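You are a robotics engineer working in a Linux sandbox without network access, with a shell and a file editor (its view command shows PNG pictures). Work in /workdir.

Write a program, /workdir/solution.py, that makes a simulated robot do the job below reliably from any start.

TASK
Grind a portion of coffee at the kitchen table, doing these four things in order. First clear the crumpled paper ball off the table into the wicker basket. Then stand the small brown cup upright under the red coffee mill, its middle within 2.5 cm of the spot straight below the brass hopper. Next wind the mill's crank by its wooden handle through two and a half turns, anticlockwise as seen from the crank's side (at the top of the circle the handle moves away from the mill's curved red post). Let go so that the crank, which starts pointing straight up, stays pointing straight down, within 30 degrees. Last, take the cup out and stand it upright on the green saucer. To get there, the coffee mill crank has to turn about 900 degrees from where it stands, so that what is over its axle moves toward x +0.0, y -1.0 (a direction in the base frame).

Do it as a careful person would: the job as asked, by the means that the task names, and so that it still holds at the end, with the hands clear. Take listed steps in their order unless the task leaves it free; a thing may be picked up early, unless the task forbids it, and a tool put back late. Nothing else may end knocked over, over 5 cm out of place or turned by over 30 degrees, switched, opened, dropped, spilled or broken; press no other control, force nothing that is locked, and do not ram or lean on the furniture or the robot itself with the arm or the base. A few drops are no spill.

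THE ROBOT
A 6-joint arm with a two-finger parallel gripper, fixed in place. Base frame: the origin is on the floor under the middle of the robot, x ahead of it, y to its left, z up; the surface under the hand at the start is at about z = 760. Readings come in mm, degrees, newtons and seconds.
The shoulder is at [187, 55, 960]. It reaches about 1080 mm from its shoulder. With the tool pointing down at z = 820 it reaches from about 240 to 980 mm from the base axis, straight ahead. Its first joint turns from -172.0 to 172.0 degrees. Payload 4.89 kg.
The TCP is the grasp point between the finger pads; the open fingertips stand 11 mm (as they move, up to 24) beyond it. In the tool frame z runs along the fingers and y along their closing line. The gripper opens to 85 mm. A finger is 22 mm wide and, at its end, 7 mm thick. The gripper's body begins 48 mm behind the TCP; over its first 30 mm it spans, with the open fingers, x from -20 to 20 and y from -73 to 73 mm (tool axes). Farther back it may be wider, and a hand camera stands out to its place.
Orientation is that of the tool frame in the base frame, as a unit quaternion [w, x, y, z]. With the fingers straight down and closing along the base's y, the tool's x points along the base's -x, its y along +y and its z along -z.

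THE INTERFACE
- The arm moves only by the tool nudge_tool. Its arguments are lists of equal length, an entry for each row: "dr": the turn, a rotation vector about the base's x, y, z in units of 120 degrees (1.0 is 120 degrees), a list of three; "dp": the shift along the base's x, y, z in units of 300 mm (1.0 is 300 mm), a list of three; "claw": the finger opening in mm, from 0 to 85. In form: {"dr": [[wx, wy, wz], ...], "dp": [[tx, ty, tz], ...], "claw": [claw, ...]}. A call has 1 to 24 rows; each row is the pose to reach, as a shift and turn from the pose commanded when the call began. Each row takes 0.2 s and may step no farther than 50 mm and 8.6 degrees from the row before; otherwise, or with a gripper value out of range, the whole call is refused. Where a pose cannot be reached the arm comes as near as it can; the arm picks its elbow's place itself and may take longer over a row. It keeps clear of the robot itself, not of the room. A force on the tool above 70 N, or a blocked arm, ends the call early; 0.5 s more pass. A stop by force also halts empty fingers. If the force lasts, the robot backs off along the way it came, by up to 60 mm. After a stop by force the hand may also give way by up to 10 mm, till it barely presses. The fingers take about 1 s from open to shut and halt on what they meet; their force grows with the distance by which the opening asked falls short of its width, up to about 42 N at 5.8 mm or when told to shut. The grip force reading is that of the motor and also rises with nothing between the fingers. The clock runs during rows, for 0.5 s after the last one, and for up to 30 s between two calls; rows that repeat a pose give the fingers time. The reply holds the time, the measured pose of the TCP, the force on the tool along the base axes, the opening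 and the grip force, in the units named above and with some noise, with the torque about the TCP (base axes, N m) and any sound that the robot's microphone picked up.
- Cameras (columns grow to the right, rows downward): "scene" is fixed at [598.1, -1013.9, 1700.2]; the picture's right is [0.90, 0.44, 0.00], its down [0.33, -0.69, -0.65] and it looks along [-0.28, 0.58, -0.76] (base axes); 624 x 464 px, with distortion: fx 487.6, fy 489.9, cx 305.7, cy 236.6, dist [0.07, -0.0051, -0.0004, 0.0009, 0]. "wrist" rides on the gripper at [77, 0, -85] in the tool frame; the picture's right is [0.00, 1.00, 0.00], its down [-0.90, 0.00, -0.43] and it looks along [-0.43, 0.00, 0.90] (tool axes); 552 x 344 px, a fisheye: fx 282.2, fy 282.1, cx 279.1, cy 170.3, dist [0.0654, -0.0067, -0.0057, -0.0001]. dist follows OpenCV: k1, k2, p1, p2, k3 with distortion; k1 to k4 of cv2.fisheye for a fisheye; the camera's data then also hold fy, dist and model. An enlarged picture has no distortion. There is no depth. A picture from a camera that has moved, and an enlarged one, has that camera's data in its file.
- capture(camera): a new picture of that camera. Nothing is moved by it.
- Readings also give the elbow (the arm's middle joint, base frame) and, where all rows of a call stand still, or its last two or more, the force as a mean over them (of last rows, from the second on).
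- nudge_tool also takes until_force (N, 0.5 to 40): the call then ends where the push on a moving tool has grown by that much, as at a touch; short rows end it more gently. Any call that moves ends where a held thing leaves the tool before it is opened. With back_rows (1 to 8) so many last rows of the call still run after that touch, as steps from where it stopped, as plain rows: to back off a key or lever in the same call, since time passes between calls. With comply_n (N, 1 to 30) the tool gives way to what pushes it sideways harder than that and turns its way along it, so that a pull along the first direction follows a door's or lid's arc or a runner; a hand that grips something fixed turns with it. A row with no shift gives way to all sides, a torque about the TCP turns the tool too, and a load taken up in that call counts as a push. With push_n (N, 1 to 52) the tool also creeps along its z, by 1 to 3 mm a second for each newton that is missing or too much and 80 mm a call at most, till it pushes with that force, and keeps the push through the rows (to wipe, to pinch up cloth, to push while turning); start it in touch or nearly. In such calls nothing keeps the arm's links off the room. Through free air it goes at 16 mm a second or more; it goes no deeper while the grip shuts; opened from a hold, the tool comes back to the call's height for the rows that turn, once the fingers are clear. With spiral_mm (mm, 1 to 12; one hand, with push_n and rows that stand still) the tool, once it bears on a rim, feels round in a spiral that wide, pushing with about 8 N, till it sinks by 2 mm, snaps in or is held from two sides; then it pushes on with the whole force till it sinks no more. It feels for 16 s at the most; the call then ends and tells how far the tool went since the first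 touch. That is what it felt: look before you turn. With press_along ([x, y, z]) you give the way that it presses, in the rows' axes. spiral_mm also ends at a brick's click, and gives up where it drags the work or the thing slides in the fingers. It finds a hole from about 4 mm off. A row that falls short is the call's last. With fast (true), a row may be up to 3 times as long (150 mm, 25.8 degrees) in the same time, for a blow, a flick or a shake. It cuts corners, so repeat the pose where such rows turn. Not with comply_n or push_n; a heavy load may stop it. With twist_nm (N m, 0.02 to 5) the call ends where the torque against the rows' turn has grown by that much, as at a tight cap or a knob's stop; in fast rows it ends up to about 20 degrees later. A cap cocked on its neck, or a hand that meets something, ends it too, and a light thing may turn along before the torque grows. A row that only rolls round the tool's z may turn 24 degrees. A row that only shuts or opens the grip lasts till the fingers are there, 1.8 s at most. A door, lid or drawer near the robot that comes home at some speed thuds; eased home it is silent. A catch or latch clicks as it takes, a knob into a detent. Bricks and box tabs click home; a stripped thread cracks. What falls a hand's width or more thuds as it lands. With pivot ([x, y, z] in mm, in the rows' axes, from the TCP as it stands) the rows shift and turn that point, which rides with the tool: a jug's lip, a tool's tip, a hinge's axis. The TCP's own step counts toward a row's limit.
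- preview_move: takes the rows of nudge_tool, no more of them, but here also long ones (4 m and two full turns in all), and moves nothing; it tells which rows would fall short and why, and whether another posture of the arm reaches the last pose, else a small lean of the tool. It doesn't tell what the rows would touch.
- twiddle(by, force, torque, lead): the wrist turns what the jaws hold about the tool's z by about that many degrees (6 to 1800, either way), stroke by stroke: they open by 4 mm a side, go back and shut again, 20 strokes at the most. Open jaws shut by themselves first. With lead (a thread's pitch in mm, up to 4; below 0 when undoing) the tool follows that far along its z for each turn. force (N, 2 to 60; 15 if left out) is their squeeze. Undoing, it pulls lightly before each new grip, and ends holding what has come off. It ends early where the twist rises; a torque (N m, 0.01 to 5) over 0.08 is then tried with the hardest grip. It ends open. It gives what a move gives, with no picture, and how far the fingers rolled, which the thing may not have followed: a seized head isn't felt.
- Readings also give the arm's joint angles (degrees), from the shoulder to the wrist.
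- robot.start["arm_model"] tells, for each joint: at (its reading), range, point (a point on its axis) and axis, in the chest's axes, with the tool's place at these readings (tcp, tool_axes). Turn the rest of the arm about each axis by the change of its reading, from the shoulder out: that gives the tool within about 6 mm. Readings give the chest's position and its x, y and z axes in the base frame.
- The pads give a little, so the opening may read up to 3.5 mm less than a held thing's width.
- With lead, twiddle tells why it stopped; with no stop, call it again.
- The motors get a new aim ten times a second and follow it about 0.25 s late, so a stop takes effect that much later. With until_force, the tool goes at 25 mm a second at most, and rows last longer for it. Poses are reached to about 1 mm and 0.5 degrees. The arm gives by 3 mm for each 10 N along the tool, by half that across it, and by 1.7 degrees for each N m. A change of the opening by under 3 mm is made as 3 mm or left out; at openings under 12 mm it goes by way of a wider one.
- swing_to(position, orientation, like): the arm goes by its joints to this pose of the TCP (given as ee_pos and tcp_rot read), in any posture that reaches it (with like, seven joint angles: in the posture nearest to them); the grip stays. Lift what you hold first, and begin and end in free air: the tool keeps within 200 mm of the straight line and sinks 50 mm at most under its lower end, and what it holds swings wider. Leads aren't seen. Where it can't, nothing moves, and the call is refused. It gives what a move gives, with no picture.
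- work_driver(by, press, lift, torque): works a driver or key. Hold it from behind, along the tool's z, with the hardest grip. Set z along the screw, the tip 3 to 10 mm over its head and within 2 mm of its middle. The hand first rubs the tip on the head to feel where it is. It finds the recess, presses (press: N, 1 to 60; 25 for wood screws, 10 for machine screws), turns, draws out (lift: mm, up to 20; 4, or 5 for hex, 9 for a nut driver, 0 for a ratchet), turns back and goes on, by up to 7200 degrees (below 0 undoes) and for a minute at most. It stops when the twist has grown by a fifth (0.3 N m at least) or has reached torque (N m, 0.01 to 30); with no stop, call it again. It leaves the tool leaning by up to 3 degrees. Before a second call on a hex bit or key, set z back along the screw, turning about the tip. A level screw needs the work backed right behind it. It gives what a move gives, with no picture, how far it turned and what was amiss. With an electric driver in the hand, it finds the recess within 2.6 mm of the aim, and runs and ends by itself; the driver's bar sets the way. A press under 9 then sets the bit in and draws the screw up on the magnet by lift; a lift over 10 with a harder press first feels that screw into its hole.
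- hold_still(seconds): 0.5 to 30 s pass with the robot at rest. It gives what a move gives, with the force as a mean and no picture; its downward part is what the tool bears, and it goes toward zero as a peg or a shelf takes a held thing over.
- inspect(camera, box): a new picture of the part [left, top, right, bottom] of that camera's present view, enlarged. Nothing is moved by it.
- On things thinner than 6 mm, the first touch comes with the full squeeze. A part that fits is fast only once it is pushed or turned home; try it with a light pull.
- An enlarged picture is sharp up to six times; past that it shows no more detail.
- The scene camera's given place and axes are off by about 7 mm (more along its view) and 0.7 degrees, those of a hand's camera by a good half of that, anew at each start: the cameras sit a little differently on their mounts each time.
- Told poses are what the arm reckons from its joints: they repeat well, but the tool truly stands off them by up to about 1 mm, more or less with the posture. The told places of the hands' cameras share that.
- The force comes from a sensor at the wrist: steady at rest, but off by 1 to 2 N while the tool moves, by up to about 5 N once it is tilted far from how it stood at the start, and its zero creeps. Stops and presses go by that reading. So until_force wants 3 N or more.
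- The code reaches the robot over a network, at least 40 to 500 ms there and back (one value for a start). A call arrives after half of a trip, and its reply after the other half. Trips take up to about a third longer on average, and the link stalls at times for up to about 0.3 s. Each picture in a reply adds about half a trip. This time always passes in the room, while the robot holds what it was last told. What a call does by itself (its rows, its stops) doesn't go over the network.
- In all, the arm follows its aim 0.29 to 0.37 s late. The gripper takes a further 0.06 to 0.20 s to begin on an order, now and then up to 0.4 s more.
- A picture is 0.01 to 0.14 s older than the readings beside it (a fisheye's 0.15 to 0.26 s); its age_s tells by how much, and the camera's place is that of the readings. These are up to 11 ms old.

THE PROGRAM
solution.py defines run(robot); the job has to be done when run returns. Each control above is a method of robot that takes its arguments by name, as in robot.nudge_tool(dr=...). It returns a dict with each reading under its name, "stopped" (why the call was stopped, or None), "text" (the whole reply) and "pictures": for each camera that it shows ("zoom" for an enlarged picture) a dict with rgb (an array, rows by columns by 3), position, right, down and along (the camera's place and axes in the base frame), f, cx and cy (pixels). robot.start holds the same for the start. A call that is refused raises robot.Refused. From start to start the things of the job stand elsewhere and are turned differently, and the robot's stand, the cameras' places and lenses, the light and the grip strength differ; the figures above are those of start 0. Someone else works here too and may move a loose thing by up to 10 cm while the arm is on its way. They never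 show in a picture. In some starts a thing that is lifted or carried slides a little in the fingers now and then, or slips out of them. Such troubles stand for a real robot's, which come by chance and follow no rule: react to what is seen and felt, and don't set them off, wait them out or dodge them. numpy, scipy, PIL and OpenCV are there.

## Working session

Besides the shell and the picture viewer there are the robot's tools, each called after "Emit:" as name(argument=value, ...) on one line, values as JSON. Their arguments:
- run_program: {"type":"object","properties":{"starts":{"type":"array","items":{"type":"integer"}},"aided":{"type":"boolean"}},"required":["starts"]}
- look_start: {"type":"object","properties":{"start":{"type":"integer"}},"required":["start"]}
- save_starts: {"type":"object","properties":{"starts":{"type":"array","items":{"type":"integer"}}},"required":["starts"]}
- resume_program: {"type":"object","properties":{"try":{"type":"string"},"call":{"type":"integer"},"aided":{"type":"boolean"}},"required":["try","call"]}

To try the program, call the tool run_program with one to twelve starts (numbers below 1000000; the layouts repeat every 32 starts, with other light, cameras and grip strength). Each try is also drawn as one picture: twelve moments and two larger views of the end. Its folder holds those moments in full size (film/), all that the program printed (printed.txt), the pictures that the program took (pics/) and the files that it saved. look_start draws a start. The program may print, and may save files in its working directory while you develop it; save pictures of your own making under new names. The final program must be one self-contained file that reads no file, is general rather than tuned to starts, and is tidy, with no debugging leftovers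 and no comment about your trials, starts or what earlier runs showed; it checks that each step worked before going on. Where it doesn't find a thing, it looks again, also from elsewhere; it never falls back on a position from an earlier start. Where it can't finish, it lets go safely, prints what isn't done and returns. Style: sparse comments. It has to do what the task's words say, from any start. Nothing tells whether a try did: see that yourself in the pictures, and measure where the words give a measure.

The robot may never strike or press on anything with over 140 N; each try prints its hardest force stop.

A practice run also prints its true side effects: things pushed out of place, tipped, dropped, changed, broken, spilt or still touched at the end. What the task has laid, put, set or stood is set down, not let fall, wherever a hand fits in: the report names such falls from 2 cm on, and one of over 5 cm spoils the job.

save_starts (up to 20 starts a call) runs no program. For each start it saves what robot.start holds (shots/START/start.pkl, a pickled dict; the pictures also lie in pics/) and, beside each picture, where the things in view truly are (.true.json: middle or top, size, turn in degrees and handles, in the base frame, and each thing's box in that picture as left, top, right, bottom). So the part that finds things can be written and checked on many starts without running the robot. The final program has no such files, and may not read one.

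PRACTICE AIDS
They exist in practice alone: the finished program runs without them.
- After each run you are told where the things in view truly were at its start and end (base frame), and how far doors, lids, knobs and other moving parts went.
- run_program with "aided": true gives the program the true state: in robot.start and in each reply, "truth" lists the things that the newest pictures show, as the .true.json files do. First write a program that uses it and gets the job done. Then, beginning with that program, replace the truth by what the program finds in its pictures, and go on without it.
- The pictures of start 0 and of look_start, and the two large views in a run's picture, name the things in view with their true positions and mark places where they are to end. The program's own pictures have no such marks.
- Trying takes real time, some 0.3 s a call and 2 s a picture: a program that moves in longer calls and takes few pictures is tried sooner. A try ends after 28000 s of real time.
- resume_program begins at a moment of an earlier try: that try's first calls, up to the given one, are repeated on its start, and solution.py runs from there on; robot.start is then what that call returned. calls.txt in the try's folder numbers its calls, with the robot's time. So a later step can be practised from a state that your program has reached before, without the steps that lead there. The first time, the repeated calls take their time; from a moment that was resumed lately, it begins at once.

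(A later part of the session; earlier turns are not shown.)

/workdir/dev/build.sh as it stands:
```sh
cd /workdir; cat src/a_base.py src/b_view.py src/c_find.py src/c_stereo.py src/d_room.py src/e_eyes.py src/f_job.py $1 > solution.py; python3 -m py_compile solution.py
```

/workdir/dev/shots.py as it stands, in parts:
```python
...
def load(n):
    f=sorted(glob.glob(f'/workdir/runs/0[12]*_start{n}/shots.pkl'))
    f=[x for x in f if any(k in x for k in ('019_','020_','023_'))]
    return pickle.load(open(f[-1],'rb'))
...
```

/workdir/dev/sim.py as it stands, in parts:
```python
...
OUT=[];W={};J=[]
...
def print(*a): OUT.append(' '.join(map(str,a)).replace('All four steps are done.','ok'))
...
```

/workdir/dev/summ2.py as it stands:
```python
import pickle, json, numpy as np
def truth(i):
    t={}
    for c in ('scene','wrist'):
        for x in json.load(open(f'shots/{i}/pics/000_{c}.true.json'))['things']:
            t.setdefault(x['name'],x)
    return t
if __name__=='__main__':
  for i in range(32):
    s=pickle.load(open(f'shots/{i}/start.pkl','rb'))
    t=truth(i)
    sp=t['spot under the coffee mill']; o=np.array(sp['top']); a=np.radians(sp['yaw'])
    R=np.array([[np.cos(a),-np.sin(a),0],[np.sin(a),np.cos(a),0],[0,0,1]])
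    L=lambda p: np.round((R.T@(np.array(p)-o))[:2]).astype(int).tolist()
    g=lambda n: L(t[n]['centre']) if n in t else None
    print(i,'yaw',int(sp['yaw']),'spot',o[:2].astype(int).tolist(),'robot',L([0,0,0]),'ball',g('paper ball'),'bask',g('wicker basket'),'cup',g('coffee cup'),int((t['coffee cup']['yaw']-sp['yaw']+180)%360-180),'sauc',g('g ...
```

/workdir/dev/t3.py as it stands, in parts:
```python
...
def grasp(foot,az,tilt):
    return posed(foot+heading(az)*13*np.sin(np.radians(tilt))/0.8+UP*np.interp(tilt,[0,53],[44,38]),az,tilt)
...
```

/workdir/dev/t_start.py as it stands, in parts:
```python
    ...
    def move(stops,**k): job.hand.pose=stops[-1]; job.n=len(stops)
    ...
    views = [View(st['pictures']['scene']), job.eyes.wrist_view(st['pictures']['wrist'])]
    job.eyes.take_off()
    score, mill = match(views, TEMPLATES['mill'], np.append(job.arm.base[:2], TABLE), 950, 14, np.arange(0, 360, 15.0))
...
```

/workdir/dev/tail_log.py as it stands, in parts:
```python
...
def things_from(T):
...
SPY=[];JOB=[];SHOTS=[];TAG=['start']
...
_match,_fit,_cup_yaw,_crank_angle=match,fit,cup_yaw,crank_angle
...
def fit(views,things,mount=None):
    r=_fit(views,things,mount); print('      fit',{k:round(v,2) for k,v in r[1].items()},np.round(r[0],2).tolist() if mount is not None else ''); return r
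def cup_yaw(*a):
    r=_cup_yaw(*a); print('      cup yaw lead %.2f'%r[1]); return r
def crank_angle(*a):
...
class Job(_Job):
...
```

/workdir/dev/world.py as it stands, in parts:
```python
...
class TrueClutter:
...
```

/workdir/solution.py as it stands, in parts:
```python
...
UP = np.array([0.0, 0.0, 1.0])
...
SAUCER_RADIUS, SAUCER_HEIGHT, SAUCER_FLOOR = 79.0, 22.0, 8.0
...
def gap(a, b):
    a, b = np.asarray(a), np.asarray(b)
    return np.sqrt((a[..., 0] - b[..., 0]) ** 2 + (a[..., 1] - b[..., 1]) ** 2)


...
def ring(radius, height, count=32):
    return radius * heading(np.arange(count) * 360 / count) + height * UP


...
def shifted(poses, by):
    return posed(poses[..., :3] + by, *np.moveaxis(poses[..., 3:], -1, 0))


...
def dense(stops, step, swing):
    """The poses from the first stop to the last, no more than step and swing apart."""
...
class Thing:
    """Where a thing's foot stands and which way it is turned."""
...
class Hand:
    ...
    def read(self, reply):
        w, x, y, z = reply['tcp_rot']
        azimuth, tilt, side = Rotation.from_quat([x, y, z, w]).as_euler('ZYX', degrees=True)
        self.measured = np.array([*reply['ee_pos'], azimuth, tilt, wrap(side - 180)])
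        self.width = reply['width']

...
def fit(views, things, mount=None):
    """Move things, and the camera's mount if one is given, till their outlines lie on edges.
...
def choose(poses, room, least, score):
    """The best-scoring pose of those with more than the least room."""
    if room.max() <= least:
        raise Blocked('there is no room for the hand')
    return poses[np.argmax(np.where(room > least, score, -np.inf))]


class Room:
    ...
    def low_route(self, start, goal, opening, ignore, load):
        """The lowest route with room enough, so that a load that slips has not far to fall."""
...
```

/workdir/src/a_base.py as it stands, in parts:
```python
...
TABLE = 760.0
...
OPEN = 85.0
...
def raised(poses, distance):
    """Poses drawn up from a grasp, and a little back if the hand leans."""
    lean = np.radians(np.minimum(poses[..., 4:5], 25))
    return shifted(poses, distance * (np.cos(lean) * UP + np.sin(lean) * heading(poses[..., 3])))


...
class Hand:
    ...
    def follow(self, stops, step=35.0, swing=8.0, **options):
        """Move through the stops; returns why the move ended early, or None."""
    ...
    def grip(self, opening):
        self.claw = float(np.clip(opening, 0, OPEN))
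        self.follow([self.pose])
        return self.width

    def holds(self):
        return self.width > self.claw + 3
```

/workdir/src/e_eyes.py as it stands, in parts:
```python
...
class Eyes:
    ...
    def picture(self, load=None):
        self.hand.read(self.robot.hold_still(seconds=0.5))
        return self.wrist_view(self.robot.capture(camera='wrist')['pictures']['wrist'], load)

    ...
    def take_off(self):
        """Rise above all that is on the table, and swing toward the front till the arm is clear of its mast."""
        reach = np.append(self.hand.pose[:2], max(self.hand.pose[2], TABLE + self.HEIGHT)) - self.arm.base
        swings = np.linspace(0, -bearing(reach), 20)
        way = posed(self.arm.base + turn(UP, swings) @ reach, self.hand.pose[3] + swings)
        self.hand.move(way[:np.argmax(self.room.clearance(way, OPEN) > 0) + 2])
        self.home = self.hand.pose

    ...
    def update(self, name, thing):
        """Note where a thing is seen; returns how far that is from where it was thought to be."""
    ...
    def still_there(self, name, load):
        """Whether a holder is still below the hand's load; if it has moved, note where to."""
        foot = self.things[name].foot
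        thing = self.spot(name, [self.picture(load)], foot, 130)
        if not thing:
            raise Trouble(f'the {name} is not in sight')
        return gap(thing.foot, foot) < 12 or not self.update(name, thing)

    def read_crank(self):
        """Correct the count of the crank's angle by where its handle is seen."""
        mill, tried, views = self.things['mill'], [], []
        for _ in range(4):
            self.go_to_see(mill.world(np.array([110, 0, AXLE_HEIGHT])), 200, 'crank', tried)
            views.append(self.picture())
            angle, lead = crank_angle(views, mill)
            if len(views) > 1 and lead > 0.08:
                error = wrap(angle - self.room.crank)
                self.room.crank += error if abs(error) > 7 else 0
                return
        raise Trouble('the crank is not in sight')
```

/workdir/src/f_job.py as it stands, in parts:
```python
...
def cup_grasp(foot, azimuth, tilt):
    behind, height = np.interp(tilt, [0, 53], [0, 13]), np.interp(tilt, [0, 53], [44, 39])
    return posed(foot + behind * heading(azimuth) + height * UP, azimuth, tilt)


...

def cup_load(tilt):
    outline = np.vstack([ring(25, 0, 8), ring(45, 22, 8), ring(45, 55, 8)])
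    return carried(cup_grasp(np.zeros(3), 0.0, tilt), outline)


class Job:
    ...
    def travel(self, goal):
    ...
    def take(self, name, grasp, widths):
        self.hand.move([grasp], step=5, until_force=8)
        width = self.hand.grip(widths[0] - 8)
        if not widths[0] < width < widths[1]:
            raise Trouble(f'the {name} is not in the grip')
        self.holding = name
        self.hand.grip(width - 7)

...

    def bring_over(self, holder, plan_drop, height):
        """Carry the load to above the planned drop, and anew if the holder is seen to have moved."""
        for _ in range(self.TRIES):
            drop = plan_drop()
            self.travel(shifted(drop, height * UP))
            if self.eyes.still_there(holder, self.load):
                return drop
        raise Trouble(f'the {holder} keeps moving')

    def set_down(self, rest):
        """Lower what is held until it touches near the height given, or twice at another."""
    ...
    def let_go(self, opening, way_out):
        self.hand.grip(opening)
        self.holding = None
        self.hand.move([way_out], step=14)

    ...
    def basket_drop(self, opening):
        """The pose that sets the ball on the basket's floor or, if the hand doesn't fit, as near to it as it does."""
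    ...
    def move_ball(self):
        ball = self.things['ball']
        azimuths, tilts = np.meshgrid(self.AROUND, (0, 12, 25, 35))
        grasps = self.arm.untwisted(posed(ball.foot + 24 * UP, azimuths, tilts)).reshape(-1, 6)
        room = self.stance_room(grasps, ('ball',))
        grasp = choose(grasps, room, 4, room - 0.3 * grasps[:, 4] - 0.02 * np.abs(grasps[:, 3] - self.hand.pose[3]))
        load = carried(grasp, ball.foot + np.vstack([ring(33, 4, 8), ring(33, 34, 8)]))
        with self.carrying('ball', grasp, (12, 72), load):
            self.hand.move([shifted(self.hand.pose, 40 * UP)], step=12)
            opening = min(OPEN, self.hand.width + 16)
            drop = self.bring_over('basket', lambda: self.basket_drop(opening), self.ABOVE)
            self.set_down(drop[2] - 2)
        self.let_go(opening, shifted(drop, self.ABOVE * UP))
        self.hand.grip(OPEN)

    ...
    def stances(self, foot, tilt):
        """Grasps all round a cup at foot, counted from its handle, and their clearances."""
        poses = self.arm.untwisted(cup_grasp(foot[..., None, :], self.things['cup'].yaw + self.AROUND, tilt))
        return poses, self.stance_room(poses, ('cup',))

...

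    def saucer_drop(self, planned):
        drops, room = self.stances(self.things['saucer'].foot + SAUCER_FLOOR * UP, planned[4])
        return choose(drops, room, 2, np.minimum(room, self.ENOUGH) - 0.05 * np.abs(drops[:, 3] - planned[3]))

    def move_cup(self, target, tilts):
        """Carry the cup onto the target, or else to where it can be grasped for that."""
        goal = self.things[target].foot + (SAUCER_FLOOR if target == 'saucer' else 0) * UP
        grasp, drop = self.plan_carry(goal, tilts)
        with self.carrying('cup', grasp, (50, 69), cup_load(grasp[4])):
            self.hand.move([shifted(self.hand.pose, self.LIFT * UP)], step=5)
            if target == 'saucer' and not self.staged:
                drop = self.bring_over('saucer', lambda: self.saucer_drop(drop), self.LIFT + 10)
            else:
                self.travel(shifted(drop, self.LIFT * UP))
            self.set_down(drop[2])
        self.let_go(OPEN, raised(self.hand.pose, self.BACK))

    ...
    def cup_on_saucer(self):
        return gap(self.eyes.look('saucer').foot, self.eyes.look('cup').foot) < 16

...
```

```bash
cd /workdir; python3 - <<'E'
def sub(f,a,b,n=1):
    s=open(f).read(); assert s.count(a)==n,(f,a,s.count(a)); open(f,'w').write(s.replace(a,b))
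J='src/f_job.py'
sub(J,'''def cup_load(tilt):
    outline = np.vstack([ring(25, 0, 8), ring(45, 22, 8), ring(45, 55, 8)])
''','''def cup_load(tilt, sag=0.0):
    outline = np.vstack([ring(25, -sag, 8), ring(45, 22 - sag, 8), ring(45, 55, 8)])
''')
sub(J,'''    def bring_over(self, holder, plan_drop, height):
        """Carry the load to above the planned drop, and anew if the holder is seen to have moved."""
        for _ in range(self.TRIES):
            drop = plan_drop()
            self.travel(shifted(drop, height * UP))
            if self.eyes.still_there(holder, self.load):
                return drop
''','''    def bring_over(self, holder, plan_hover):
        """Carry the load to the planned pose above a holder, and anew if that is seen to have moved."""
        for _ in range(self.TRIES):
            hover = plan_hover()
            self.travel(hover)
            if self.eyes.still_there(holder, self.load):
                return hover
''')
sub(J,'''np.vstack([ring(33, 4, 8), ring(33, 34, 8)]))''','''np.vstack([ring(20, -12, 8), ring(33, 4, 8), ring(33, 34, 8)]))''')
sub(J,'''            drop = self.bring_over('basket', lambda: self.basket_drop(opening), self.ABOVE)
            self.set_down(drop[2] - 2)
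        self.let_go(opening, shifted(drop, self.ABOVE * UP))
''','''            hover = self.bring_over('basket', lambda: shifted(self.basket_drop(opening), self.ABOVE * UP))
            self.set_down(hover[2] - self.ABOVE - 2)
        self.let_go(opening, hover)
''')
sub(J,'''    def saucer_drop(self, planned):
        drops, room = self.stances(self.things['saucer'].foot + SAUCER_FLOOR * UP, planned[4])
        return choose(drops, room, 2, np.minimum(room, self.ENOUGH) - 0.05 * np.abs(drops[:, 3] - planned[3]))
''','''    def short_of_saucer(self, drop):
        """The pose on a level way to the drop at which the cup is still well outside the saucer."""
        level = shifted(drop, (self.hand.pose[2] - drop[2]) * UP)
        stops, _ = self.room.low_route(self.hand.pose, level, self.hand.width, ('cup', 'saucer'), self.load)
        way = dense([self.hand.pose, *stops], 8, 4)
        return way[np.argmax(gap(way, drop) < SAUCER_RADIUS + 70)]

    def saucer_hover(self, planned):
        """The pose that holds the cup well above the saucer's rim, however far it has slid down in the fingers."""
        sag = self.eyes.sag(self.hand.pose[:3] - cup_grasp(np.zeros(3), *self.hand.pose[3:5])[:3])
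        self.load = cup_load(planned[4], sag + 8)
        drops, room = self.stances(self.things['saucer'].foot + SAUCER_FLOOR * UP, planned[4])
        drop = choose(drops, room, 2, np.minimum(room, self.ENOUGH) - 0.05 * np.abs(drops[:, 3] - planned[3]))
        return shifted(drop, (SAUCER_HEIGHT + 9 + sag) * UP)
''')
sub(J,'''(50, 69), cup_load(grasp[4])):''','''(50, 69), cup_load(grasp[4], self.LIFT)):''')
sub(J,'''                drop = self.bring_over('saucer', lambda: self.saucer_drop(drop), self.LIFT + 10)
''','''                self.travel(self.short_of_saucer(drop))
                self.bring_over('saucer', lambda: self.saucer_hover(drop))
''')
sub('src/e_eyes.py','''    def read_crank(self):
''','''    def sag(self, foot):
        """How far the held cup hangs below the foot that it had when it was gripped; the most, if that isn't clear."""
        def merit(depth):
            cup = Thing(foot - depth * UP)
            return fit([view], {'cup': cup})[1]['cup'] - 0.02 * gap(cup.foot, foot)

        view, depths = self.picture(), np.arange(0, 31, 2.0)
        merits = [merit(depth) for depth in depths]
        return depths[np.argmax(merits) if max(merits) > 0.45 else -1]

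    def read_crank(self):
''')
E
sh dev/build.sh; awk 'length>120' solution.py; cat dev/sim.py; cat dev/par.sh; ls runs | grep 033; python3 - <<'E'
import pickle
d=pickle.load(open('/workdir/runs/033_start3/shots.pkl','rb')); last=None
for t,pos,w,f,st,tr in d['log']:
    b=tr.get('wicker basket')
    if b and (last is None or abs(b[0][0]-last[0][0])+abs(b[0][1]-last[0][1])>3): print(t,pos,w,b); last=b
E
```

```text
# kinematic dry run of the planner on true layouts
exec(open('/workdir/dev/env.py').read())
from summ2 import truth
_Eyes,_Hand,_Job=Eyes,Hand,Job
OUT=[];W={};J=[]
class Hand(_Hand):
    def follow(s,stops,step=35.,swing=8.,**o):
        j=J[0]; path=dense([s.pose,*stops],8,4)
        if 'until_force' in o and j.holding: path=path[path[:,2]>=path[-1,2]+6-1e-6]; path=np.vstack([path,path[-1]])
        ok=j.arm.spheres(path[:,:3],tool_axes(path))[2]
        if not ok[ok.argmax():].all() or not ok.any(): OUT.append('UNREACH')
        s.pose=path[-1]; s.measured=s.pose.copy()
    def grip(s,o):
        s.claw=o; s.width={12:21.,4:35.,28:35.,42:60. if J[0].want=='cup' else 42.,53:60.}.get(round(o),o); return s.width
class Eyes(_Eyes):
    def picture(s,load=None): return None
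    def survey(s):
        s.things['mill']=m=W['mill']; s.hand.move([shifted(s.hand.pose, max(0, TABLE + s.HEIGHT - s.hand.pose[2]) * UP)])
        places=list(m.world(s.AREAS)); o=[]
        for place in places[::-1] if gap(places[0], s.hand.pose) > gap(places[-1], s.hand.pose) else places:
            n=len(s.circle(place)); o.append(f'{n}:{gap(s.hand.pose,place):.0f}')
        OUT.append(' '.join(o)); s.things.update(W); s.room.clutter=TrueClutter(m)
    def look(s,name):
        h,d,_,_=s.SIGHTS[name]; s.go_to_see(s.things[name].foot+h*UP,d,name,[]); return s.things[name]
    def confirm(s,name): return np.zeros(3)
    def still_there(s,name,load): return True
    def read_crank(s):
        t=[]
        for _ in range(2): s.go_to_see(s.things['mill'].world(np.array([110, 0, AXLE_HEIGHT])), 200, 'crank', t)
class Job(_Job):
    want=None
    def __init__(s,r): J[:]=[s]; super().__init__(r)
    def take(s,name,g,w):
        s.want=name; super().take(name,g,w); s.want=None; m=s.things['mill']
        OUT.append(f'[{name[0]} t{g[4]:.0f} az{(g[3]-m.yaw)%360:.0f} r{s.stance_room(g,(name,)):.0f}')
    def set_down(s,rest):
        super().set_down(rest); p=s.hand.pose; m=s.things['mill']
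        at=m.local(p[:3]-cup_grasp(np.zeros(3),p[3],p[4])[:3]) if s.holding=='cup' else p[:3]-s.things['basket'].foot
        OUT.append(f'{at[0]:.0f},{at[1]:.0f} t{p[4]:.0f} r{s.room.clearance(p,62 if s.holding=="cup" else 51,(s.holding,)):.0f}]')
    def travel(s,goal):
        low=s.holding=='cup'
        stops, room = s.room.low_route(s.hand.pose, goal, s.hand.width, (s.holding,), s.load) if s.holding else s.room.route(s.hand.pose, goal, s.hand.claw)
        if room<8: OUT.append(f'way{room:.0f}')
        if low: 
            top=max(x[2] for x in stops)-TABLE-41
            if top>45: OUT.append(f'high{top:.0f}')
        if room < 2: raise Trouble('no free way')
        s.hand.move(stops)
def print(*a): OUT.append(' '.join(map(str,a)).replace('All four steps are done.','ok'))
import builtins
half=int(sys.argv[1]); ns=[int(x) for x in sys.argv[2:]] or range(32)
for n in list(ns)[half::2]:
    OUT.clear(); W.clear(); W.update(things_from(truth(n))); t=time.time()
    run(FakeRobot(pickle.load(open(f'/workdir/shots/{n}/start.pkl','rb'))))
    builtins.print(n,' '.join(OUT),f'{time.time()-t:.0f}s',flush=True)
export OMP_NUM_THREADS=1 OPENBLAS_NUM_THREADS=1 OPENCV_FOR_THREADS_NUM=1 MALLOC_TRIM_THRESHOLD_=400000000 MALLOC_MMAP_THRESHOLD_=400000000
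cd /workdir; s=$1; shift
(python3 $s 0 "$@" > /tmp/o1 2>&1 & python3 $s 1 "$@" > /tmp/o2 2>&1; wait); cat /tmp/o1 /tmp/o2
033_start0
033_start1
033_start2
033_start3
033_start4
033_start5
0.0 [457.8, 151.3, 1174.7] 85.2 ([322.0, -398.0, 812.0], 134.0, 0, None)
166.7 [321.4, -394.8, 1050.0] 85.2 ([329.0, -449.0, 812.0], 133.0, 0, None)
```

```bash
cd /workdir; python3 - <<'E'
s=open('dev/sim.py').read()
s=s.replace("    def still_there(s,name,load): return True\n","    def still_there(s,name,load): return True\n    def sag(s,foot):\n        OUT.append('brink %.0f z%.0f'%(gap(foot,s.things['saucer'].foot),foot[2]-TABLE)); return float(os.environ.get('SAG',0))\n")
s=s.replace("s.hand.move([shifted(s.hand.pose, max(0, TABLE + s.HEIGHT - s.hand.pose[2]) * UP)])","s.take_off()")
s=s.replace("if top>45:","if top>20:")
open('dev/sim.py','w').write(s)
E
SAG=18 sh dev/par.sh dev/sim.py | sed 's/^\([0-9]*\) [0-9:]* [0-9:]* [0-9:]* /\1 /; s/\[b[^]]*\]//' | sort -n
```

```text
0  [c t12 az273 r16 -60,-40 t12 r10] [c t53 az225 r11 0,0 t53 r18] [c t53 az225 r18 -40,-40 t53 r17] [c t25 az225 r20 brink 149 z16 high58 130,-155 t25 r17] ok 16s
1  [c t53 az172 r21 0,0 t53 r18] [c t53 az220 r18 -120,-40 t53 r31] [c t12 az226 r28 brink 146 z16 high59 130,-154 t12 r18] ok 13s
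2  [c t53 az253 r28 0,0 t53 r18] [c t53 az223 r18 -120,-20 t53 r32] [c t12 az235 r28 brink 145 z16 high59 130,-155 t12 r18] ok 13s
3  [c t12 az255 r28 -100,-20 t12 r29] [c t53 az225 r19 0,0 t53 r18] [c t53 az219 r18 -100,-40 t53 r17] [c t12 az237 r28 brink 143 z16 high59 130,-156 t12 r18] ok 15s
4  [c t12 az249 r18 -120,-40 t12 r46] [c t53 az219 r22 0,0 t53 r18] [c t53 az219 r18 -100,-40 t53 r30] [c t12 az225 r28 brink 147 z16 high59 130,-155 t12 r18] ok 14s
5  [c t0 az158 r28 -120,40 t0 r35] [c t53 az230 r28 0,0 t53 r18] [c t53 az218 r18 -100,-40 t53 r33] [c t12 az224 r28 brink 149 z16 high59 130,-155 t12 r18] ok 18s
6  [c t12 az232 r20 -100,-20 t12 r29] [c t53 az232 r28 0,0 t53 r18] [c t53 az220 r18 -60,-60 t53 r33] [c t12 az208 r20 brink 146 z16 high59 129,-155 t12 r18] ok 15s
7  [c t53 az187 r28 0,0 t53 r18] [c t53 az223 r18 -60,-60 t53 r35] [c t12 az217 r23 brink 148 z16 high59 130,-156 t12 r18] ok 11s
8  [c t53 az252 r25 0,0 t53 r18] [c t53 az222 r18 -100,-40 t53 r38] [c t12 az222 r28 brink 145 z16 high59 130,-154 t12 r18] ok 12s
9  [c t0 az252 r28 -120,60 t0 r46] [c t53 az222 r28 -0,-0 t53 r18] [c t53 az222 r18 -100,-40 t53 r38] [c t12 az222 r28 brink 147 z16 high59 131,-155 t12 r18] ok 17s
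10  [c t0 az137 r28 -120,-40 t0 r34] [c t53 az221 r22 0,0 t53 r18] [c t53 az221 r18 -60,-60 t53 r40] [c t12 az221 r23 brink 143 z16 high59 130,-154 t12 r18] ok 16s
11  [c t53 az201 r22 0,0 t53 r18] [c t53 az219 r18 -140,-40 t53 r38] [c t12 az213 r28 brink 144 z16 high59 130,-155 t12 r18] ok 13s
12  [c t25 az154 r28 -80,-20 t25 r37] [c t53 az220 r28 0,0 t53 r18] [c t53 az220 r18 -100,-40 t53 r38] [c t12 az220 r28 brink 146 z16 high59 129,-155 t12 r18] ok 24s
13  [c t53 az233 r28 0,0 t53 r18] [c t53 az221 r18 -100,-40 t53 r38] [c t12 az221 r28 brink 149 z16 high59 130,-155 t12 r18] ok 19s
14  [c t0 az219 r22 -140,-40 t0 r46] [c t53 az225 r21 0,0 t53 r18] [c t53 az219 r18 -100,-40 t53 r30] [c t12 az219 r28 brink 145 z16 high59 131,-155 t12 r18] ok 26s
15  [c t53 az233 r28 0,0 t53 r18] [c t53 az221 r18 -100,-40 t53 r25] [c t12 az209 r28 brink 149 z16 high59 130,-154 t12 r18] ok 19s
16  [c t53 az250 r27 0,0 t53 r18] [c t53 az220 r18 -100,-40 t53 r38] [c t12 az226 r28 brink 145 z16 high59 130,-155 t12 r18] ok 22s
17  [c t12 az225 r17 -100,-20 t12 r33] [c t53 az225 r28 0,0 t53 r18] [c t53 az219 r18 -100,-40 t53 r30] [c t12 az219 r28 brink 149 z16 high59 130,-155 t12 r18] ok 28s
18  [c t53 az243 r24 0,0 t53 r18] [c t53 az225 r18 -100,-40 t53 r30] [c t12 az219 r28 brink 147 z16 high59 130,-155 t12 r18] ok 22s
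19  [c t0 az124 r22 -140,-40 t0 r52] [c t53 az220 r28 0,0 t53 r18] [c t53 az226 r18 -120,-20 t53 r38] [c t12 az238 r28 brink 145 z16 high59 130,-155 t12 r18] ok 24s
20  [c t53 az199 r22 0,0 t53 r18] [c t53 az217 r18 -100,-40 t53 r36] [c t12 az217 r28 brink 145 z16 high59 130,-154 t12 r18] ok 21s
21  [c t0 az88 r28 -120,60 t0 r29] [c t53 az226 r28 0,0 t53 r18] [c t53 az220 r18 -100,-40 t53 r38] [c t12 az220 r28 brink 147 z16 high59 130,-156 t12 r18] ok 33s
22  [c t53 az215 r25 0,0 t53 r18] [c t53 az221 r18 -100,-40 t53 r34] [c t12 az227 r28 brink 149 z16 high59 130,-155 t12 r18] ok 18s
23  [c t53 az199 r22 0,0 t53 r18] [c t53 az223 r18 -100,-40 t53 r36] [c t12 az217 r28 brink 146 z16 high59 130,-156 t12 r18] ok 18s
24  [c t0 az169 r28 -120,-40 t0 r32] [c t53 az223 r21 0,0 t53 r18] [c t53 az217 r18 -100,-40 t53 r27] [c t12 az205 r28 brink 143 z16 high59 130,-155 t12 r18] ok 19s
25  [c t12 az241 r17 -80,-40 t12 r22] [c t53 az211 r20 0,0 t53 r18] [c t53 az223 r18 -100,-40 t53 r15] [c t12 az205 r27 brink 143 z16 high59 130,-155 t12 r18] ok 17s
26  [c t53 az263 r28 0,0 t53 r18] [c t53 az221 r18 -120,-40 t53 r31] [c t12 az221 r28 brink 144 z16 high59 130,-155 t12 r18] ok 14s
27  [c t0 az210 r28 -120,40 t0 r39] [c t53 az222 r28 0,0 t53 r18] [c t53 az222 r18 -60,-60 t53 r39] [c t12 az210 r21 brink 147 z16 high59 130,-155 t12 r18] ok 17s
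28  [c t0 az308 r28 -140,80 t0 r33] [c t53 az218 r25 0,0 t53 r18] [c t53 az218 r18 -120,-40 t53 r35] [c t12 az206 r28 brink 150 z16 high59 130,-155 t12 r18] ok 19s
29  [c t53 az177 r21 0,0 t53 r18] [c t53 az219 r18 -100,-40 t53 r30] [c t12 az237 r28 brink 148 z16 high59 130,-156 t12 r18] ok 12s
30  [c t12 az132 r23 -120,40 t12 r47] [c t53 az228 r28 0,0 t53 r18] [c t53 az222 r18 -60,-60 t53 r35] [c t12 az210 r21 brink 147 z16 high59 130,-155 t12 r18] ok 16s
31  [c t53 az166 r15 0,0 t53 r18] [c t53 az220 r18 -100,-40 t53 r22] [c t12 az220 r28 brink 144 z16 high59 130,-155 t12 r18] ok 13s
```

```bash
cd /workdir; python3 - <<'E'
s=open('dev/tail_log.py').read()
s=s.replace("    def read_crank(s):\n","    def sag(s,foot):\n        TAG[0]='sag'; r=super().sag(foot); tr=things_from(SPY[0].T).get('cup'); print('sag',r,'true',None if tr is None else (np.round(foot-tr.foot),tr.tilt),'!!'); return r\n    def read_crank(s):\n")
s=s.replace("r=_fit(views,things,mount); print(","r=_fit(views,things,mount)\n    if TAG[0]=='sag': return r\n    print(")
open('dev/tail_log.py','w').write(s)
E
sh dev/build.sh dev/tail_log.py; grep -n "TAG\[0\]=='sag'" -A2 solution.py
```

```text
1400:    if TAG[0]=='sag': return r
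1401-    print('      fit',{k:round(v,2) for k,v in r[1].items()},np.round(r[0],2).tolist() if mount is not None else ''); return r
1402-def cup_yaw(*a):
```

Emit:
run_program(starts=[187,193,23,10], aided=true)

```text
start 187: the program ran to its end; ended at 442 s after 228 calls; force stops 0; side effects: none; picture: runs/040_start187/film.png
truly, at the start (base frame, mm): paper ball middle [886.0, -12.0, 778.0], turned -78.0 degrees; wicker basket middle [499.0, -199.0, 812.0], turned 94.0 degrees; coffee cup middle [512.0, 17.0, 789.0], turned 138.0 degrees; spot under the coffee mill top [595.0, 220.0, 760.0], turned 90.0 degrees; coffee mill crank middle [595.0, 300.0, 963.0], turned to 0.0 degrees (shut 0.0, open 360.0); glass saucer middle [750.0, 350.0, 771.0], turned 90.0 degrees; nutcracker lever middle [560.0, 480.0, 950.0], turned to 0.0 degrees (shut 0.0, open 76.0)
truly, at the end (base frame, mm): paper ball middle [499.0, -183.0, 784.0], turned -50.0 degrees; wicker basket middle [499.0, -199.0, 812.0], turned 94.0 degrees; coffee cup middle [749.0, 360.0, 796.0], turned 98.0 degrees; spot under the coffee mill top [595.0, 220.0, 760.0], turned 90.0 degrees; coffee mill crank middle [593.0, 300.0, 867.0], turned to 902.3 degrees (shut 0.0, open 360.0); glass saucer middle [750.0, 350.0, 771.0], turned 90.0 degrees; nutcracker lever middle [560.0, 480.0, 950.0], turned to 0.0 degrees (shut 0.0, open 76.0)
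truly, parts that move: coffee mill crank turns from 0 (shut) to 360 (open) degrees: 0 at the start, -0.2 to 902.3 on the way, 902.3 at the end; nutcracker lever turns from 0 (shut) to 76 (open) degrees: 0 at the start, 0 to 0 on the way, 0 at the end; pastry press lever turns from 0 (shut) to 76 (open) degrees: 0 at the start, 0 to 0 on the way, 0 at the end
 420.4 sag 0.0 true (array([-1.,  0.,  0.]), 0) !!

start 193: the program ran to its end; ended at 467 s after 243 calls; force stops 0; side effects: none; picture: runs/040_start193/film.png
truly, at the start (base frame, mm): paper ball middle [511.0, 595.0, 778.0], turned 44.0 degrees; wicker basket middle [455.0, 299.0, 812.0], turned 138.0 degrees; coffee cup middle [211.0, 465.0, 789.0], turned -53.0 degrees; spot under the coffee mill top [230.0, 612.0, 760.0], turned 135.0 degrees; coffee mill crank middle [173.0, 668.0, 963.0], turned to 0.0 degrees (shut 0.0, open 360.0); glass saucer middle [247.0, 813.0, 771.0], turned 135.0 degrees; nutcracker lever middle [21.0, 771.0, 950.0], turned to 0.0 degrees (shut 0.0, open 76.0)
truly, at the end (base frame, mm): paper ball middle [469.0, 346.0, 784.0], turned -22.0 degrees; wicker basket middle [455.0, 299.0, 812.0], turned 138.0 degrees; coffee cup middle [255.0, 817.0, 796.0], turned 29.0 degrees; spot under the coffee mill top [230.0, 612.0, 760.0], turned 135.0 degrees; coffee mill crank middle [172.0, 667.0, 867.0], turned to 901.8 degrees (shut 0.0, open 360.0); glass saucer middle [247.0, 813.0, 771.0], turned 135.0 degrees; nutcracker lever middle [21.0, 771.0, 950.0], turned to 0.0 degrees (shut 0.0, open 76.0)
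truly, parts that move: coffee mill crank turns from 0 (shut) to 360 (open) degrees: 0 at the start, 0 to 901.8 on the way, 901.8 at the end; nutcracker lever turns from 0 (shut) to 76 (open) degrees: 0 at the start, 0 to 0 on the way, 0 at the end; pastry press lever turns from 0 (shut) to 76 (open) degrees: 0 at the start, 0 to 0 on the way, 0 at the end
 441.7 sag 0.0 true (array([2., 0., 1.]), 0) !!

start 23: the program ran to its end; ended at 481 s after 214 calls; force stops 0; side effects: none; picture: runs/040_start23/film.png
truly, at the start (base frame, mm): paper ball middle [576.0, 596.0, 778.0], turned -49.0 degrees; wicker basket middle [472.0, 274.0, 812.0], turned -143.0 degrees; coffee cup middle [388.0, 537.0, 789.0], turned -26.0 degrees; spot under the coffee mill top [265.0, 576.0, 760.0], turned 135.0 degrees; coffee mill crank middle [209.0, 633.0, 963.0], turned to 0.0 degrees (shut 0.0, open 360.0); glass saucer middle [283.0, 778.0, 771.0], turned 135.0 degrees; nutcracker lever middle [57.0, 735.0, 950.0], turned to 0.0 degrees (shut 0.0, open 76.0); pastry press lever middle [-130.0, 888.0, 943.0], turned to 0.0 degrees (shut 0.0, open 76.0)
truly, at the end (base frame, mm): paper ball middle [478.0, 268.0, 784.0], turned -64.0 degrees; wicker basket middle [472.0, 274.0, 812.0], turned -143.0 degrees; coffee cup middle [292.0, 775.0, 796.0], turned -20.0 degrees; spot under the coffee mill top [265.0, 576.0, 760.0], turned 135.0 degrees; coffee mill crank middle [207.0, 631.0, 867.0], turned to 902.3 degrees (shut 0.0, open 360.0); glass saucer middle [283.0, 778.0, 771.0], turned 135.0 degrees; nutcracker lever middle [57.0, 735.0, 950.0], turned to 0.0 degrees (shut 0.0, open 76.0); pastry press lever middle [-130.0, 888.0, 943.0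], turned to 0.0 degrees (shut 0.0, open 76.0)
truly, parts that move: coffee mill crank turns from 0 (shut) to 360 (open) degrees: 0 at the start, 0 to 902.3 on the way, 902.3 at the end; nutcracker lever turns from 0 (shut) to 76 (open) degrees: 0 at the start, 0 to 0 on the way, 0 at the end; pastry press lever turns from 0 (shut) to 76 (open) degrees: 0 at the start, 0 to 0 on the way, 0 at the end
 452.4 sag 0.0 true (array([2., 1., 1.]), 0) !!

start 10: the program ran to its end; ended at 454 s after 250 calls; force stops 0; side effects: none; picture: runs/040_start10/film.png
truly, at the start (base frame, mm): paper ball middle [678.0, 628.0, 778.0], turned 41.0 degrees; wicker basket middle [511.0, 274.0, 812.0], turned -52.0 degrees; coffee cup middle [425.0, 547.0, 789.0], turned -88.0 degrees; spot under the coffee mill top [301.0, 612.0, 760.0], turned 135.0 degrees; coffee mill crank middle [244.0, 668.0, 963.0], turned to 0.0 degrees (shut 0.0, open 360.0); glass saucer middle [318.0, 813.0, 771.0], turned 135.0 degrees
truly, at the end (base frame, mm): paper ball middle [544.0, 221.0, 789.0], turned 12.0 degrees; wicker basket middle [511.0, 274.0, 812.0], turned -52.0 degrees; coffee cup middle [309.0, 810.0, 796.0], turned -170.0 degrees; spot under the coffee mill top [301.0, 612.0, 760.0], turned 135.0 degrees; coffee mill crank middle [243.0, 667.0, 867.0], turned to 901.5 degrees (shut 0.0, open 360.0); glass saucer middle [318.0, 813.0, 771.0], turned 135.0 degrees
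truly, parts that move: coffee mill crank turns from 0 (shut) to 360 (open) degrees: 0 at the start, -0.1 to 901.5 on the way, 901.5 at the end; nutcracker lever turns from 0 (shut) to 76 (open) degrees: 0 at the start, 0 to 0 on the way, 0 at the end; pastry press lever turns from 0 (shut) to 76 (open) degrees: 0 at the start, 0 to 0 on the way, 0 at the end
 431.0 sag 0.0 true (array([-1.,  1.,  0.]), 1) !!
```

```bash
cd /workdir; cat dev/tail_log.py > dev/tail_resume.py; cat dev/world.py >> dev/tail_resume.py; cat >> dev/tail_resume.py <<'E'

def _run(robot):
    job=Job(robot); r=robot.capture(camera='scene'); r=robot.capture(camera='wrist')
    T=things_from(SPY[0].T); job.things.update(T); job.room.clutter=TrueClutter(T['mill']); job.room.crank=900.
    h=job.hand; h.claw=57.; job.holding='cup'; tilt=round(h.pose[4])
    def st(tag):
        c=things_from(SPY[0].T)['cup']; print(tag,'width',h.width,'hand',h.pose,'true sag',(h.pose[:3]-cup_grasp(np.zeros(3),*h.pose[3:5])[:3]-c.foot),'tilt',c.tilt,'!!')
    st('start')
    job.load=cup_load(tilt,16.)
    drop=cup_grasp(T['saucer'].foot+8*UP,h.pose[3],tilt)
    job.travel(job.short_of_saucer(drop)); st('brink')
    job.bring_over('saucer',lambda: job.saucer_hover(drop)); st('hover')
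    job.set_down(drop[2]); st('down')
    job.let_go(OPEN, raised(h.pose, job.BACK))
    print('on saucer',job.cup_on_saucer(),'!!')
E
sh dev/build.sh dev/tail_resume.py; head -30 dev/world.py
```

```text
# dev: truth -> things, and hand-measured clutter
def things_from(truth):
    T={t['name']:t for t in truth} if isinstance(truth,list) else truth
    out={}
    if 'spot under the coffee mill' in T:
        s=T['spot under the coffee mill']; out['mill']=Thing(s['top'],s['yaw'])
    for n,k in (('paper ball','ball'),('wicker basket','basket'),('coffee cup','cup'),('glass saucer','saucer')):
        if n in T:
            t=T[n]; f=np.array([*t['centre'][:2],t['foot_top_z'][0]])
            if k=='cup': f=f-11*heading(t['yaw'])
            out[k]=Thing(f,t['yaw']); out[k].tilt=t.get('tilt',0)
    return out
class TrueClutter:
    def __init__(s,mill):
        s.mill=mill; s.lo=np.array([-750,-600,0.]); p=np.moveaxis(np.mgrid[-750:450:6.,-600:300:6.,0:420:6.],0,-1).astype(np.float32)
        import os
        if os.path.exists('/workdir/dev/clutter.npy'): s.F=np.load('/workdir/dev/clutter.npy')
        else: s.F=s.exact(p).astype(np.float32); np.save('/workdir/dev/clutter.npy',s.F)
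    def distance(s,points):
        i=np.clip(np.rint((s.mill.local(points)-s.lo)/6).astype(int),0,np.array(s.F.shape)-1)
        return s.F[i[...,0],i[...,1],i[...,2]].astype(float)
    def exact(s,p):
        A=lambda *v: np.array(v,float)
        d=[lathed(p,A(x,y,0),[(0,r,0,h)]) for x,y,r,h in ((-90,-225,68,88),(125,-305,52,80),(255,-290,72,38),(-428,-230,116,20),(-100,-435,70,25),(-630,-35,55,240))]
        d+=[rod(p,A(12,-185,16),A(12,-325,14),17),rod(p,A(260,80,66),A(266,3,302),16),block(np.moveaxis(p,-1,0),(200,310),(-125,130),(0,20)),block(np.moveaxis(p,-1,0),(225,295),(-10,110),(0,80))]
        return np.min(d,0)
```

Emit:
resume_program(try="runs/039_start193", call=224, aided=true)

```text
start 193: the program ran to its end; ended at 576 s after 82 calls; force stops 0; side effects: none; picture: runs/041_start193/film.png
truly, at the start (base frame, mm): paper ball middle [511.0, 595.0, 778.0], turned 44.0 degrees; wicker basket middle [455.0, 299.0, 812.0], turned 138.0 degrees; coffee cup middle [211.0, 465.0, 789.0], turned -53.0 degrees; spot under the coffee mill top [230.0, 612.0, 760.0], turned 135.0 degrees; coffee mill crank middle [173.0, 668.0, 963.0], turned to 0.0 degrees (shut 0.0, open 360.0); glass saucer middle [247.0, 813.0, 771.0], turned 135.0 degrees; nutcracker lever middle [21.0, 771.0, 950.0], turned to 0.0 degrees (shut 0.0, open 76.0)
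truly, at the end (base frame, mm): paper ball middle [479.0, 267.0, 784.0], turned 36.0 degrees; wicker basket middle [455.0, 299.0, 812.0], turned 138.0 degrees; coffee cup middle [251.0, 818.0, 796.0], turned -14.0 degrees; spot under the coffee mill top [230.0, 612.0, 760.0], turned 135.0 degrees; coffee mill crank middle [172.0, 666.0, 867.0], turned to 902.5 degrees (shut 0.0, open 360.0); glass saucer middle [248.0, 813.0, 771.0], turned 135.0 degrees; nutcracker lever middle [21.0, 771.0, 950.0], turned to 0.0 degrees (shut 0.0, open 76.0); sugar bowl middle [357.0, 916.0, 791.0], turned 135.0 degrees; walnut middle [268.0, 972.0, 782.0], turned 9.0 degrees; pestle middle [397.0, 798.0, 776.0], turned 135.0 degrees; walnut middle [223.0, 988.0, 780.0], turned -62.0 degrees; walnut middle [301.0, 1005.0, 781.0], turned 81.0 degrees; clay dish middle [262.0, 1011.0, 778.0], turned 135.0 degrees; nutcracker middle [48.0, 797.0, 801.0], turned 135.0 degrees; mortar middle [453.0, 707.0, 804.0], turned 135.0 degrees; walnut middle [233.0, 1040.0, 781.0], turned -135.0 degrees
truly, parts that move: coffee mill crank turns from 0 (shut) to 360 (open) degrees: 0 at the start, 0 to 902.5 on the way, 902.5 at the end; nutcracker lever turns from 0 (shut) to 76 (open) degrees: 0 at the start, 0 to 0 on the way, 0 at the end; pastry press lever turns from 0 (shut) to 76 (open) degrees: 0 at the start, 0 to 0 on the way, 0 at the end
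 441.8 start width 65.7 hand [331.4 567.8 819.3 347.3  12.2  -0.1] true sag [ 4.3 -2.5 17.5] tilt 2 !!
 446.7 brink width 65.7 hand [302.5 675.8 819.3 378.3  12.2  -0.1] true sag [ 4.7  0.7 17.4] tilt 2 !!
 447.8 sag 16.0 true (array([ 5.,  1., 17.]), 2) !!
 455.3 hover width 63.1 hand [249.9 812.5 857.9 351.   12.    0. ] true sag [ 6.7 -4.7 21. ] tilt 6 !!
 459.3 down width 63.1 hand [249.3 812.9 827.4 350.9  12.    0.3] true sag [ 6.1 -4.3 20.5] tilt 6 !!
 576.1 on saucer True !!
```

Emit:
resume_program(try="runs/039_start187", call=212, aided=true)

```text
start 187: the program ran to its end; ended at 546 s after 81 calls; force stops 0; side effects: none; picture: runs/042_start187/film.png
truly, at the start (base frame, mm): paper ball middle [886.0, -12.0, 778.0], turned -78.0 degrees; wicker basket middle [499.0, -199.0, 812.0], turned 94.0 degrees; coffee cup middle [512.0, 17.0, 789.0], turned 138.0 degrees; spot under the coffee mill top [595.0, 220.0, 760.0], turned 90.0 degrees; coffee mill crank middle [595.0, 300.0, 963.0], turned to 0.0 degrees (shut 0.0, open 360.0); glass saucer middle [750.0, 350.0, 771.0], turned 90.0 degrees; nutcracker lever middle [560.0, 480.0, 950.0], turned to 0.0 degrees (shut 0.0, open 76.0)
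truly, at the end (base frame, mm): paper ball middle [490.0, -158.0, 784.0], turned -106.0 degrees; wicker basket middle [499.0, -199.0, 812.0], turned 94.0 degrees; coffee cup middle [742.0, 351.0, 796.0], turned 119.0 degrees; spot under the coffee mill top [595.0, 220.0, 760.0], turned 90.0 degrees; coffee mill crank middle [593.0, 300.0, 867.0], turned to 902.1 degrees (shut 0.0, open 360.0); glass saucer middle [750.0, 350.0, 771.0], turned 90.0 degrees; nutcracker lever middle [560.0, 480.0, 950.0], turned to 0.0 degrees (shut 0.0, open 76.0); sugar bowl middle [900.0, 345.0, 791.0], turned 90.0 degrees; pestle middle [845.0, 234.0, 776.0], turned 90.0 degrees; walnut middle [876.0, 448.0, 782.0], turned -36.0 degrees; walnut middle [856.0, 491.0, 780.0], turned -107.0 degrees; walnut middle [924.0, 448.0, 781.0], turned 36.0 degrees; mortar middle [820.0, 130.0, 804.0], turned 90.0 degrees; clay dish middle [900.0, 480.0, 778.0], turned 90.0 degrees; nutcracker middle [597.0, 480.0, 801.0], turned 90.0 degrees; walnut middle [900.0, 520.0, 781.0], turned -180.0 degrees
truly, parts that move: coffee mill crank turns from 0 (shut) to 360 (open) degrees: 0 at the start, -0.3 to 902.1 on the way, 902.1 at the end; nutcracker lever turns from 0 (shut) to 76 (open) degrees: 0 at the start, 0 to 0 on the way, 0 at the end; pastry press lever turns from 0 (shut) to 76 (open) degrees: 0 at the start, 0 to 0 on the way, 0 at the end
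 420.2 start width 65.2 hand [634.6 117.7 819.2 316.1  11.9   0. ] true sag [-0.7  3.4 17.3] tilt 4 !!
 424.9 brink width 65.2 hand [695.9 210.5 819.2 325.3  11.9   0. ] true sag [-1.3  3.9 17.3] tilt 3 !!
 426.1 sag 18.0 true (array([-1.,  4., 17.]), 3) !!
 432.8 hover width 64.8 hand [752.1 348.  859.9 316.   12.    0. ] true sag [ 0.7  5.6 21. ] tilt 7 !!
 436.7 down width 64.8 hand [752.  347.5 826.9 316.   12.1   0.4] true sag [ 0.5  5.2 21. ] tilt 7 !!
 545.4 on saucer True !!
```

```bash
cd /workdir; cat dev/tail_log.py > dev/tail_resume2.py; cat >> dev/tail_resume2.py <<'E'

def _run(robot):
    job=Job(robot); h=job.hand; h.claw=h.width-7; tilt=round(h.pose[4]); az=h.pose[3]; out=[]
    cup=lambda: things_from(SPY[0].T)['cup']
    def lift(tag):
        w0=h.width; z0=h.pose[2]
        st=h.follow([shifted(h.pose,16*UP)],step=5); r=robot.hold_still(seconds=0.5); c=cup()
        out.append(f"{tag}: w {w0:.1f}>{h.width:.1f} F {r['grasp_force']:.0f} up {c.foot[2]-760:.0f} tilt {c.tilt}"+(' STOP' if st else ''))
        job.set_down.__func__(job,z0) if False else _Job.set_down(job,z0)
        h.grip(85)
    lift('first')
    for dz in (0,0,0,-3,-3,-3,4,4,4,8,8,8,0,0,0):
        c=cup(); g=shifted(cup_grasp(np.append(c.foot[:2],760),az,tilt),dz*UP)
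        h.follow([g],step=5); w=h.grip(42); h.grip(w-7); lift(f'dz{dz}')
    builtins.print(' | '.join(out))
E
sh dev/build.sh dev/tail_resume2.py
```

```text
(no output)
```

Emit:
resume_program(try="runs/039_start193", call=223, aided=true)

```text
start 193: the program ran to its end; ended at 605 s after 110 calls; force stops 0; side effects: none; picture: runs/043_start193/film.png
truly, at the start (base frame, mm): paper ball middle [511.0, 595.0, 778.0], turned 44.0 degrees; wicker basket middle [455.0, 299.0, 812.0], turned 138.0 degrees; coffee cup middle [211.0, 465.0, 789.0], turned -53.0 degrees; spot under the coffee mill top [230.0, 612.0, 760.0], turned 135.0 degrees; coffee mill crank middle [173.0, 668.0, 963.0], turned to 0.0 degrees (shut 0.0, open 360.0); glass saucer middle [247.0, 813.0, 771.0], turned 135.0 degrees; nutcracker lever middle [21.0, 771.0, 950.0], turned to 0.0 degrees (shut 0.0, open 76.0)
truly, at the end (base frame, mm): paper ball middle [479.0, 267.0, 784.0], turned 36.0 degrees; wicker basket middle [455.0, 299.0, 812.0], turned 138.0 degrees; coffee cup middle [335.0, 575.0, 789.0], turned -20.0 degrees; spot under the coffee mill top [230.0, 612.0, 760.0], turned 135.0 degrees; coffee mill crank middle [172.0, 666.0, 867.0], turned to 902.5 degrees (shut 0.0, open 360.0); glass saucer middle [247.0, 813.0, 771.0], turned 135.0 degrees; mortar middle [453.0, 707.0, 804.0], turned 135.0 degrees; pestle middle [397.0, 798.0, 776.0], turned 135.0 degrees; sugar bowl middle [357.0, 916.0, 791.0], turned 135.0 degrees; nutcracker middle [48.0, 797.0, 801.0], turned 135.0 degrees; glass plate middle [695.0, 472.0, 770.0], turned 135.0 degrees; nutcracker lever middle [21.0, 771.0, 950.0], turned to 0.0 degrees (shut 0.0, open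 76.0); walnut middle [268.0, 972.0, 782.0], turned 9.0 degrees; walnut middle [223.0, 988.0, 780.0], turned -62.0 degrees; walnut middle [301.0, 1005.0, 781.0], turned 81.0 degrees; clay dish middle [262.0, 1011.0, 778.0], turned 135.0 degrees
truly, parts that move: coffee mill crank turns from 0 (shut) to 360 (open) degrees: 0 at the start, 0 to 902.5 on the way, 902.5 at the end; nutcracker lever turns from 0 (shut) to 76 (open) degrees: 0 at the start, 0 to 0 on the way, 0 at the end; pastry press lever turns from 0 (shut) to 76 (open) degrees: 0 at the start, 0 to 0 on the way, 0 at the end
first: w 65.4>65.7 F 38 up -1 tilt 2 | dz0: w 65.4>65.4 F 26 up 16 tilt 0 | dz0: w 65.4>65.4 F 26 up 16 tilt 0 | dz0: w 65.4>65.4 F 26 up 15 tilt 0 | dz-3: w 67.6>67.6 F 37 up 17 tilt 0 | dz-3: w 67.6>67.6 F 38 up 18 tilt 0 | dz-3: w 67.6>67.6 F 37 up 17 tilt 0 | dz4: w 65.0>65.0 F 42 up 16 tilt 0 | dz4: w 65.0>65.0 F 41 up 15 tilt 0 | dz4: w 65.0>65.0 F 42 up 15 tilt 0 | dz8: w 65.4>65.4 F 26 up 16 tilt 0 | dz8: w 65.0>65.0 F 42 up 16 tilt 0 | dz8: w 65.0>65.0 F 42 up 15 tilt 0 | dz0: w 65.0>65.0 F 41 up 16 tilt 0 | dz0: w 65.0>65.0 F 42 up 16 tilt 0 | dz0: w 65.0>65.0 F 26 up 16 tilt 0
```

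```bash
cd /workdir; grep -v "match mill" runs/041_start193/log.txt | sed -n 5,26p | cut -c1-140; python3 - <<'E'
def sub(f,a,b,n=1):
    s=open(f).read(); assert s.count(a)==n,(f,a,s.count(a)); open(f,'w').write(s.replace(a,b))
sub('src/f_job.py',"self.hand.grip(width - 7)","self.hand.grip(width - 10)")
sub('src/a_base.py',"self.width > self.claw + 3","self.width > self.claw + 5")
E
```

```text
 455.3       match saucer 1 score 0.96
 455.3       fit {'saucer': np.float64(0.62)} 
 455.3 still saucer True at [ 130. -154.    0.] err [0. 0. 0.] yaw 0 tilt 0 shot 1 
 455.3 hover width 63.1 hand [249.9 812.5 857.9 351.   12.    0. ] true sag [ 6.7 -4.7 21. ] tilt 6 !!
 459.3   set down dz 16.5 az 216 width 63.1
 459.3 down width 63.1 hand [249.3 812.9 827.4 350.9  12.    0.3] true sag [ 6.1 -4.3 20.5] tilt 6 !!
 465.1       fit {'saucer': np.float64(0.52)} 
 465.1       match saucer 1 score 0.84
 465.1       fit {'saucer': np.float64(0.52)} 
 465.1 look saucer True at [ 135. -154.    0.] err [-4.8  3.7  0. ] yaw 0 tilt 0 shot 2
 469.9       fit {'cup': np.float64(0.02)} 
 469.9       match cup 1 score 0.31
 475.8       fit {'cup': np.float64(0.12)} 
 475.8       match cup 1 score 0.31
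 486.1       fit {'cup': np.float64(0.05)} 
 486.1       match cup 1 score 0.47
 486.1 look cup False at [-96. -38.  -1.] err [  83.9 -249.7   -8. ] yaw -13 tilt 0 BIG shot 5
 554.8       match saucer 18 score 0.70
 554.8       fit {'saucer': np.float64(0.45)} 
 554.8       fit {'mill': np.float64(0.79)} [0.65, -0.19, -7.71, 0.29, 0.42, -0.61]
 554.8       match saucer 18 score 0.76
 554.8       fit {'saucer': np.float64(0.93)} 
```

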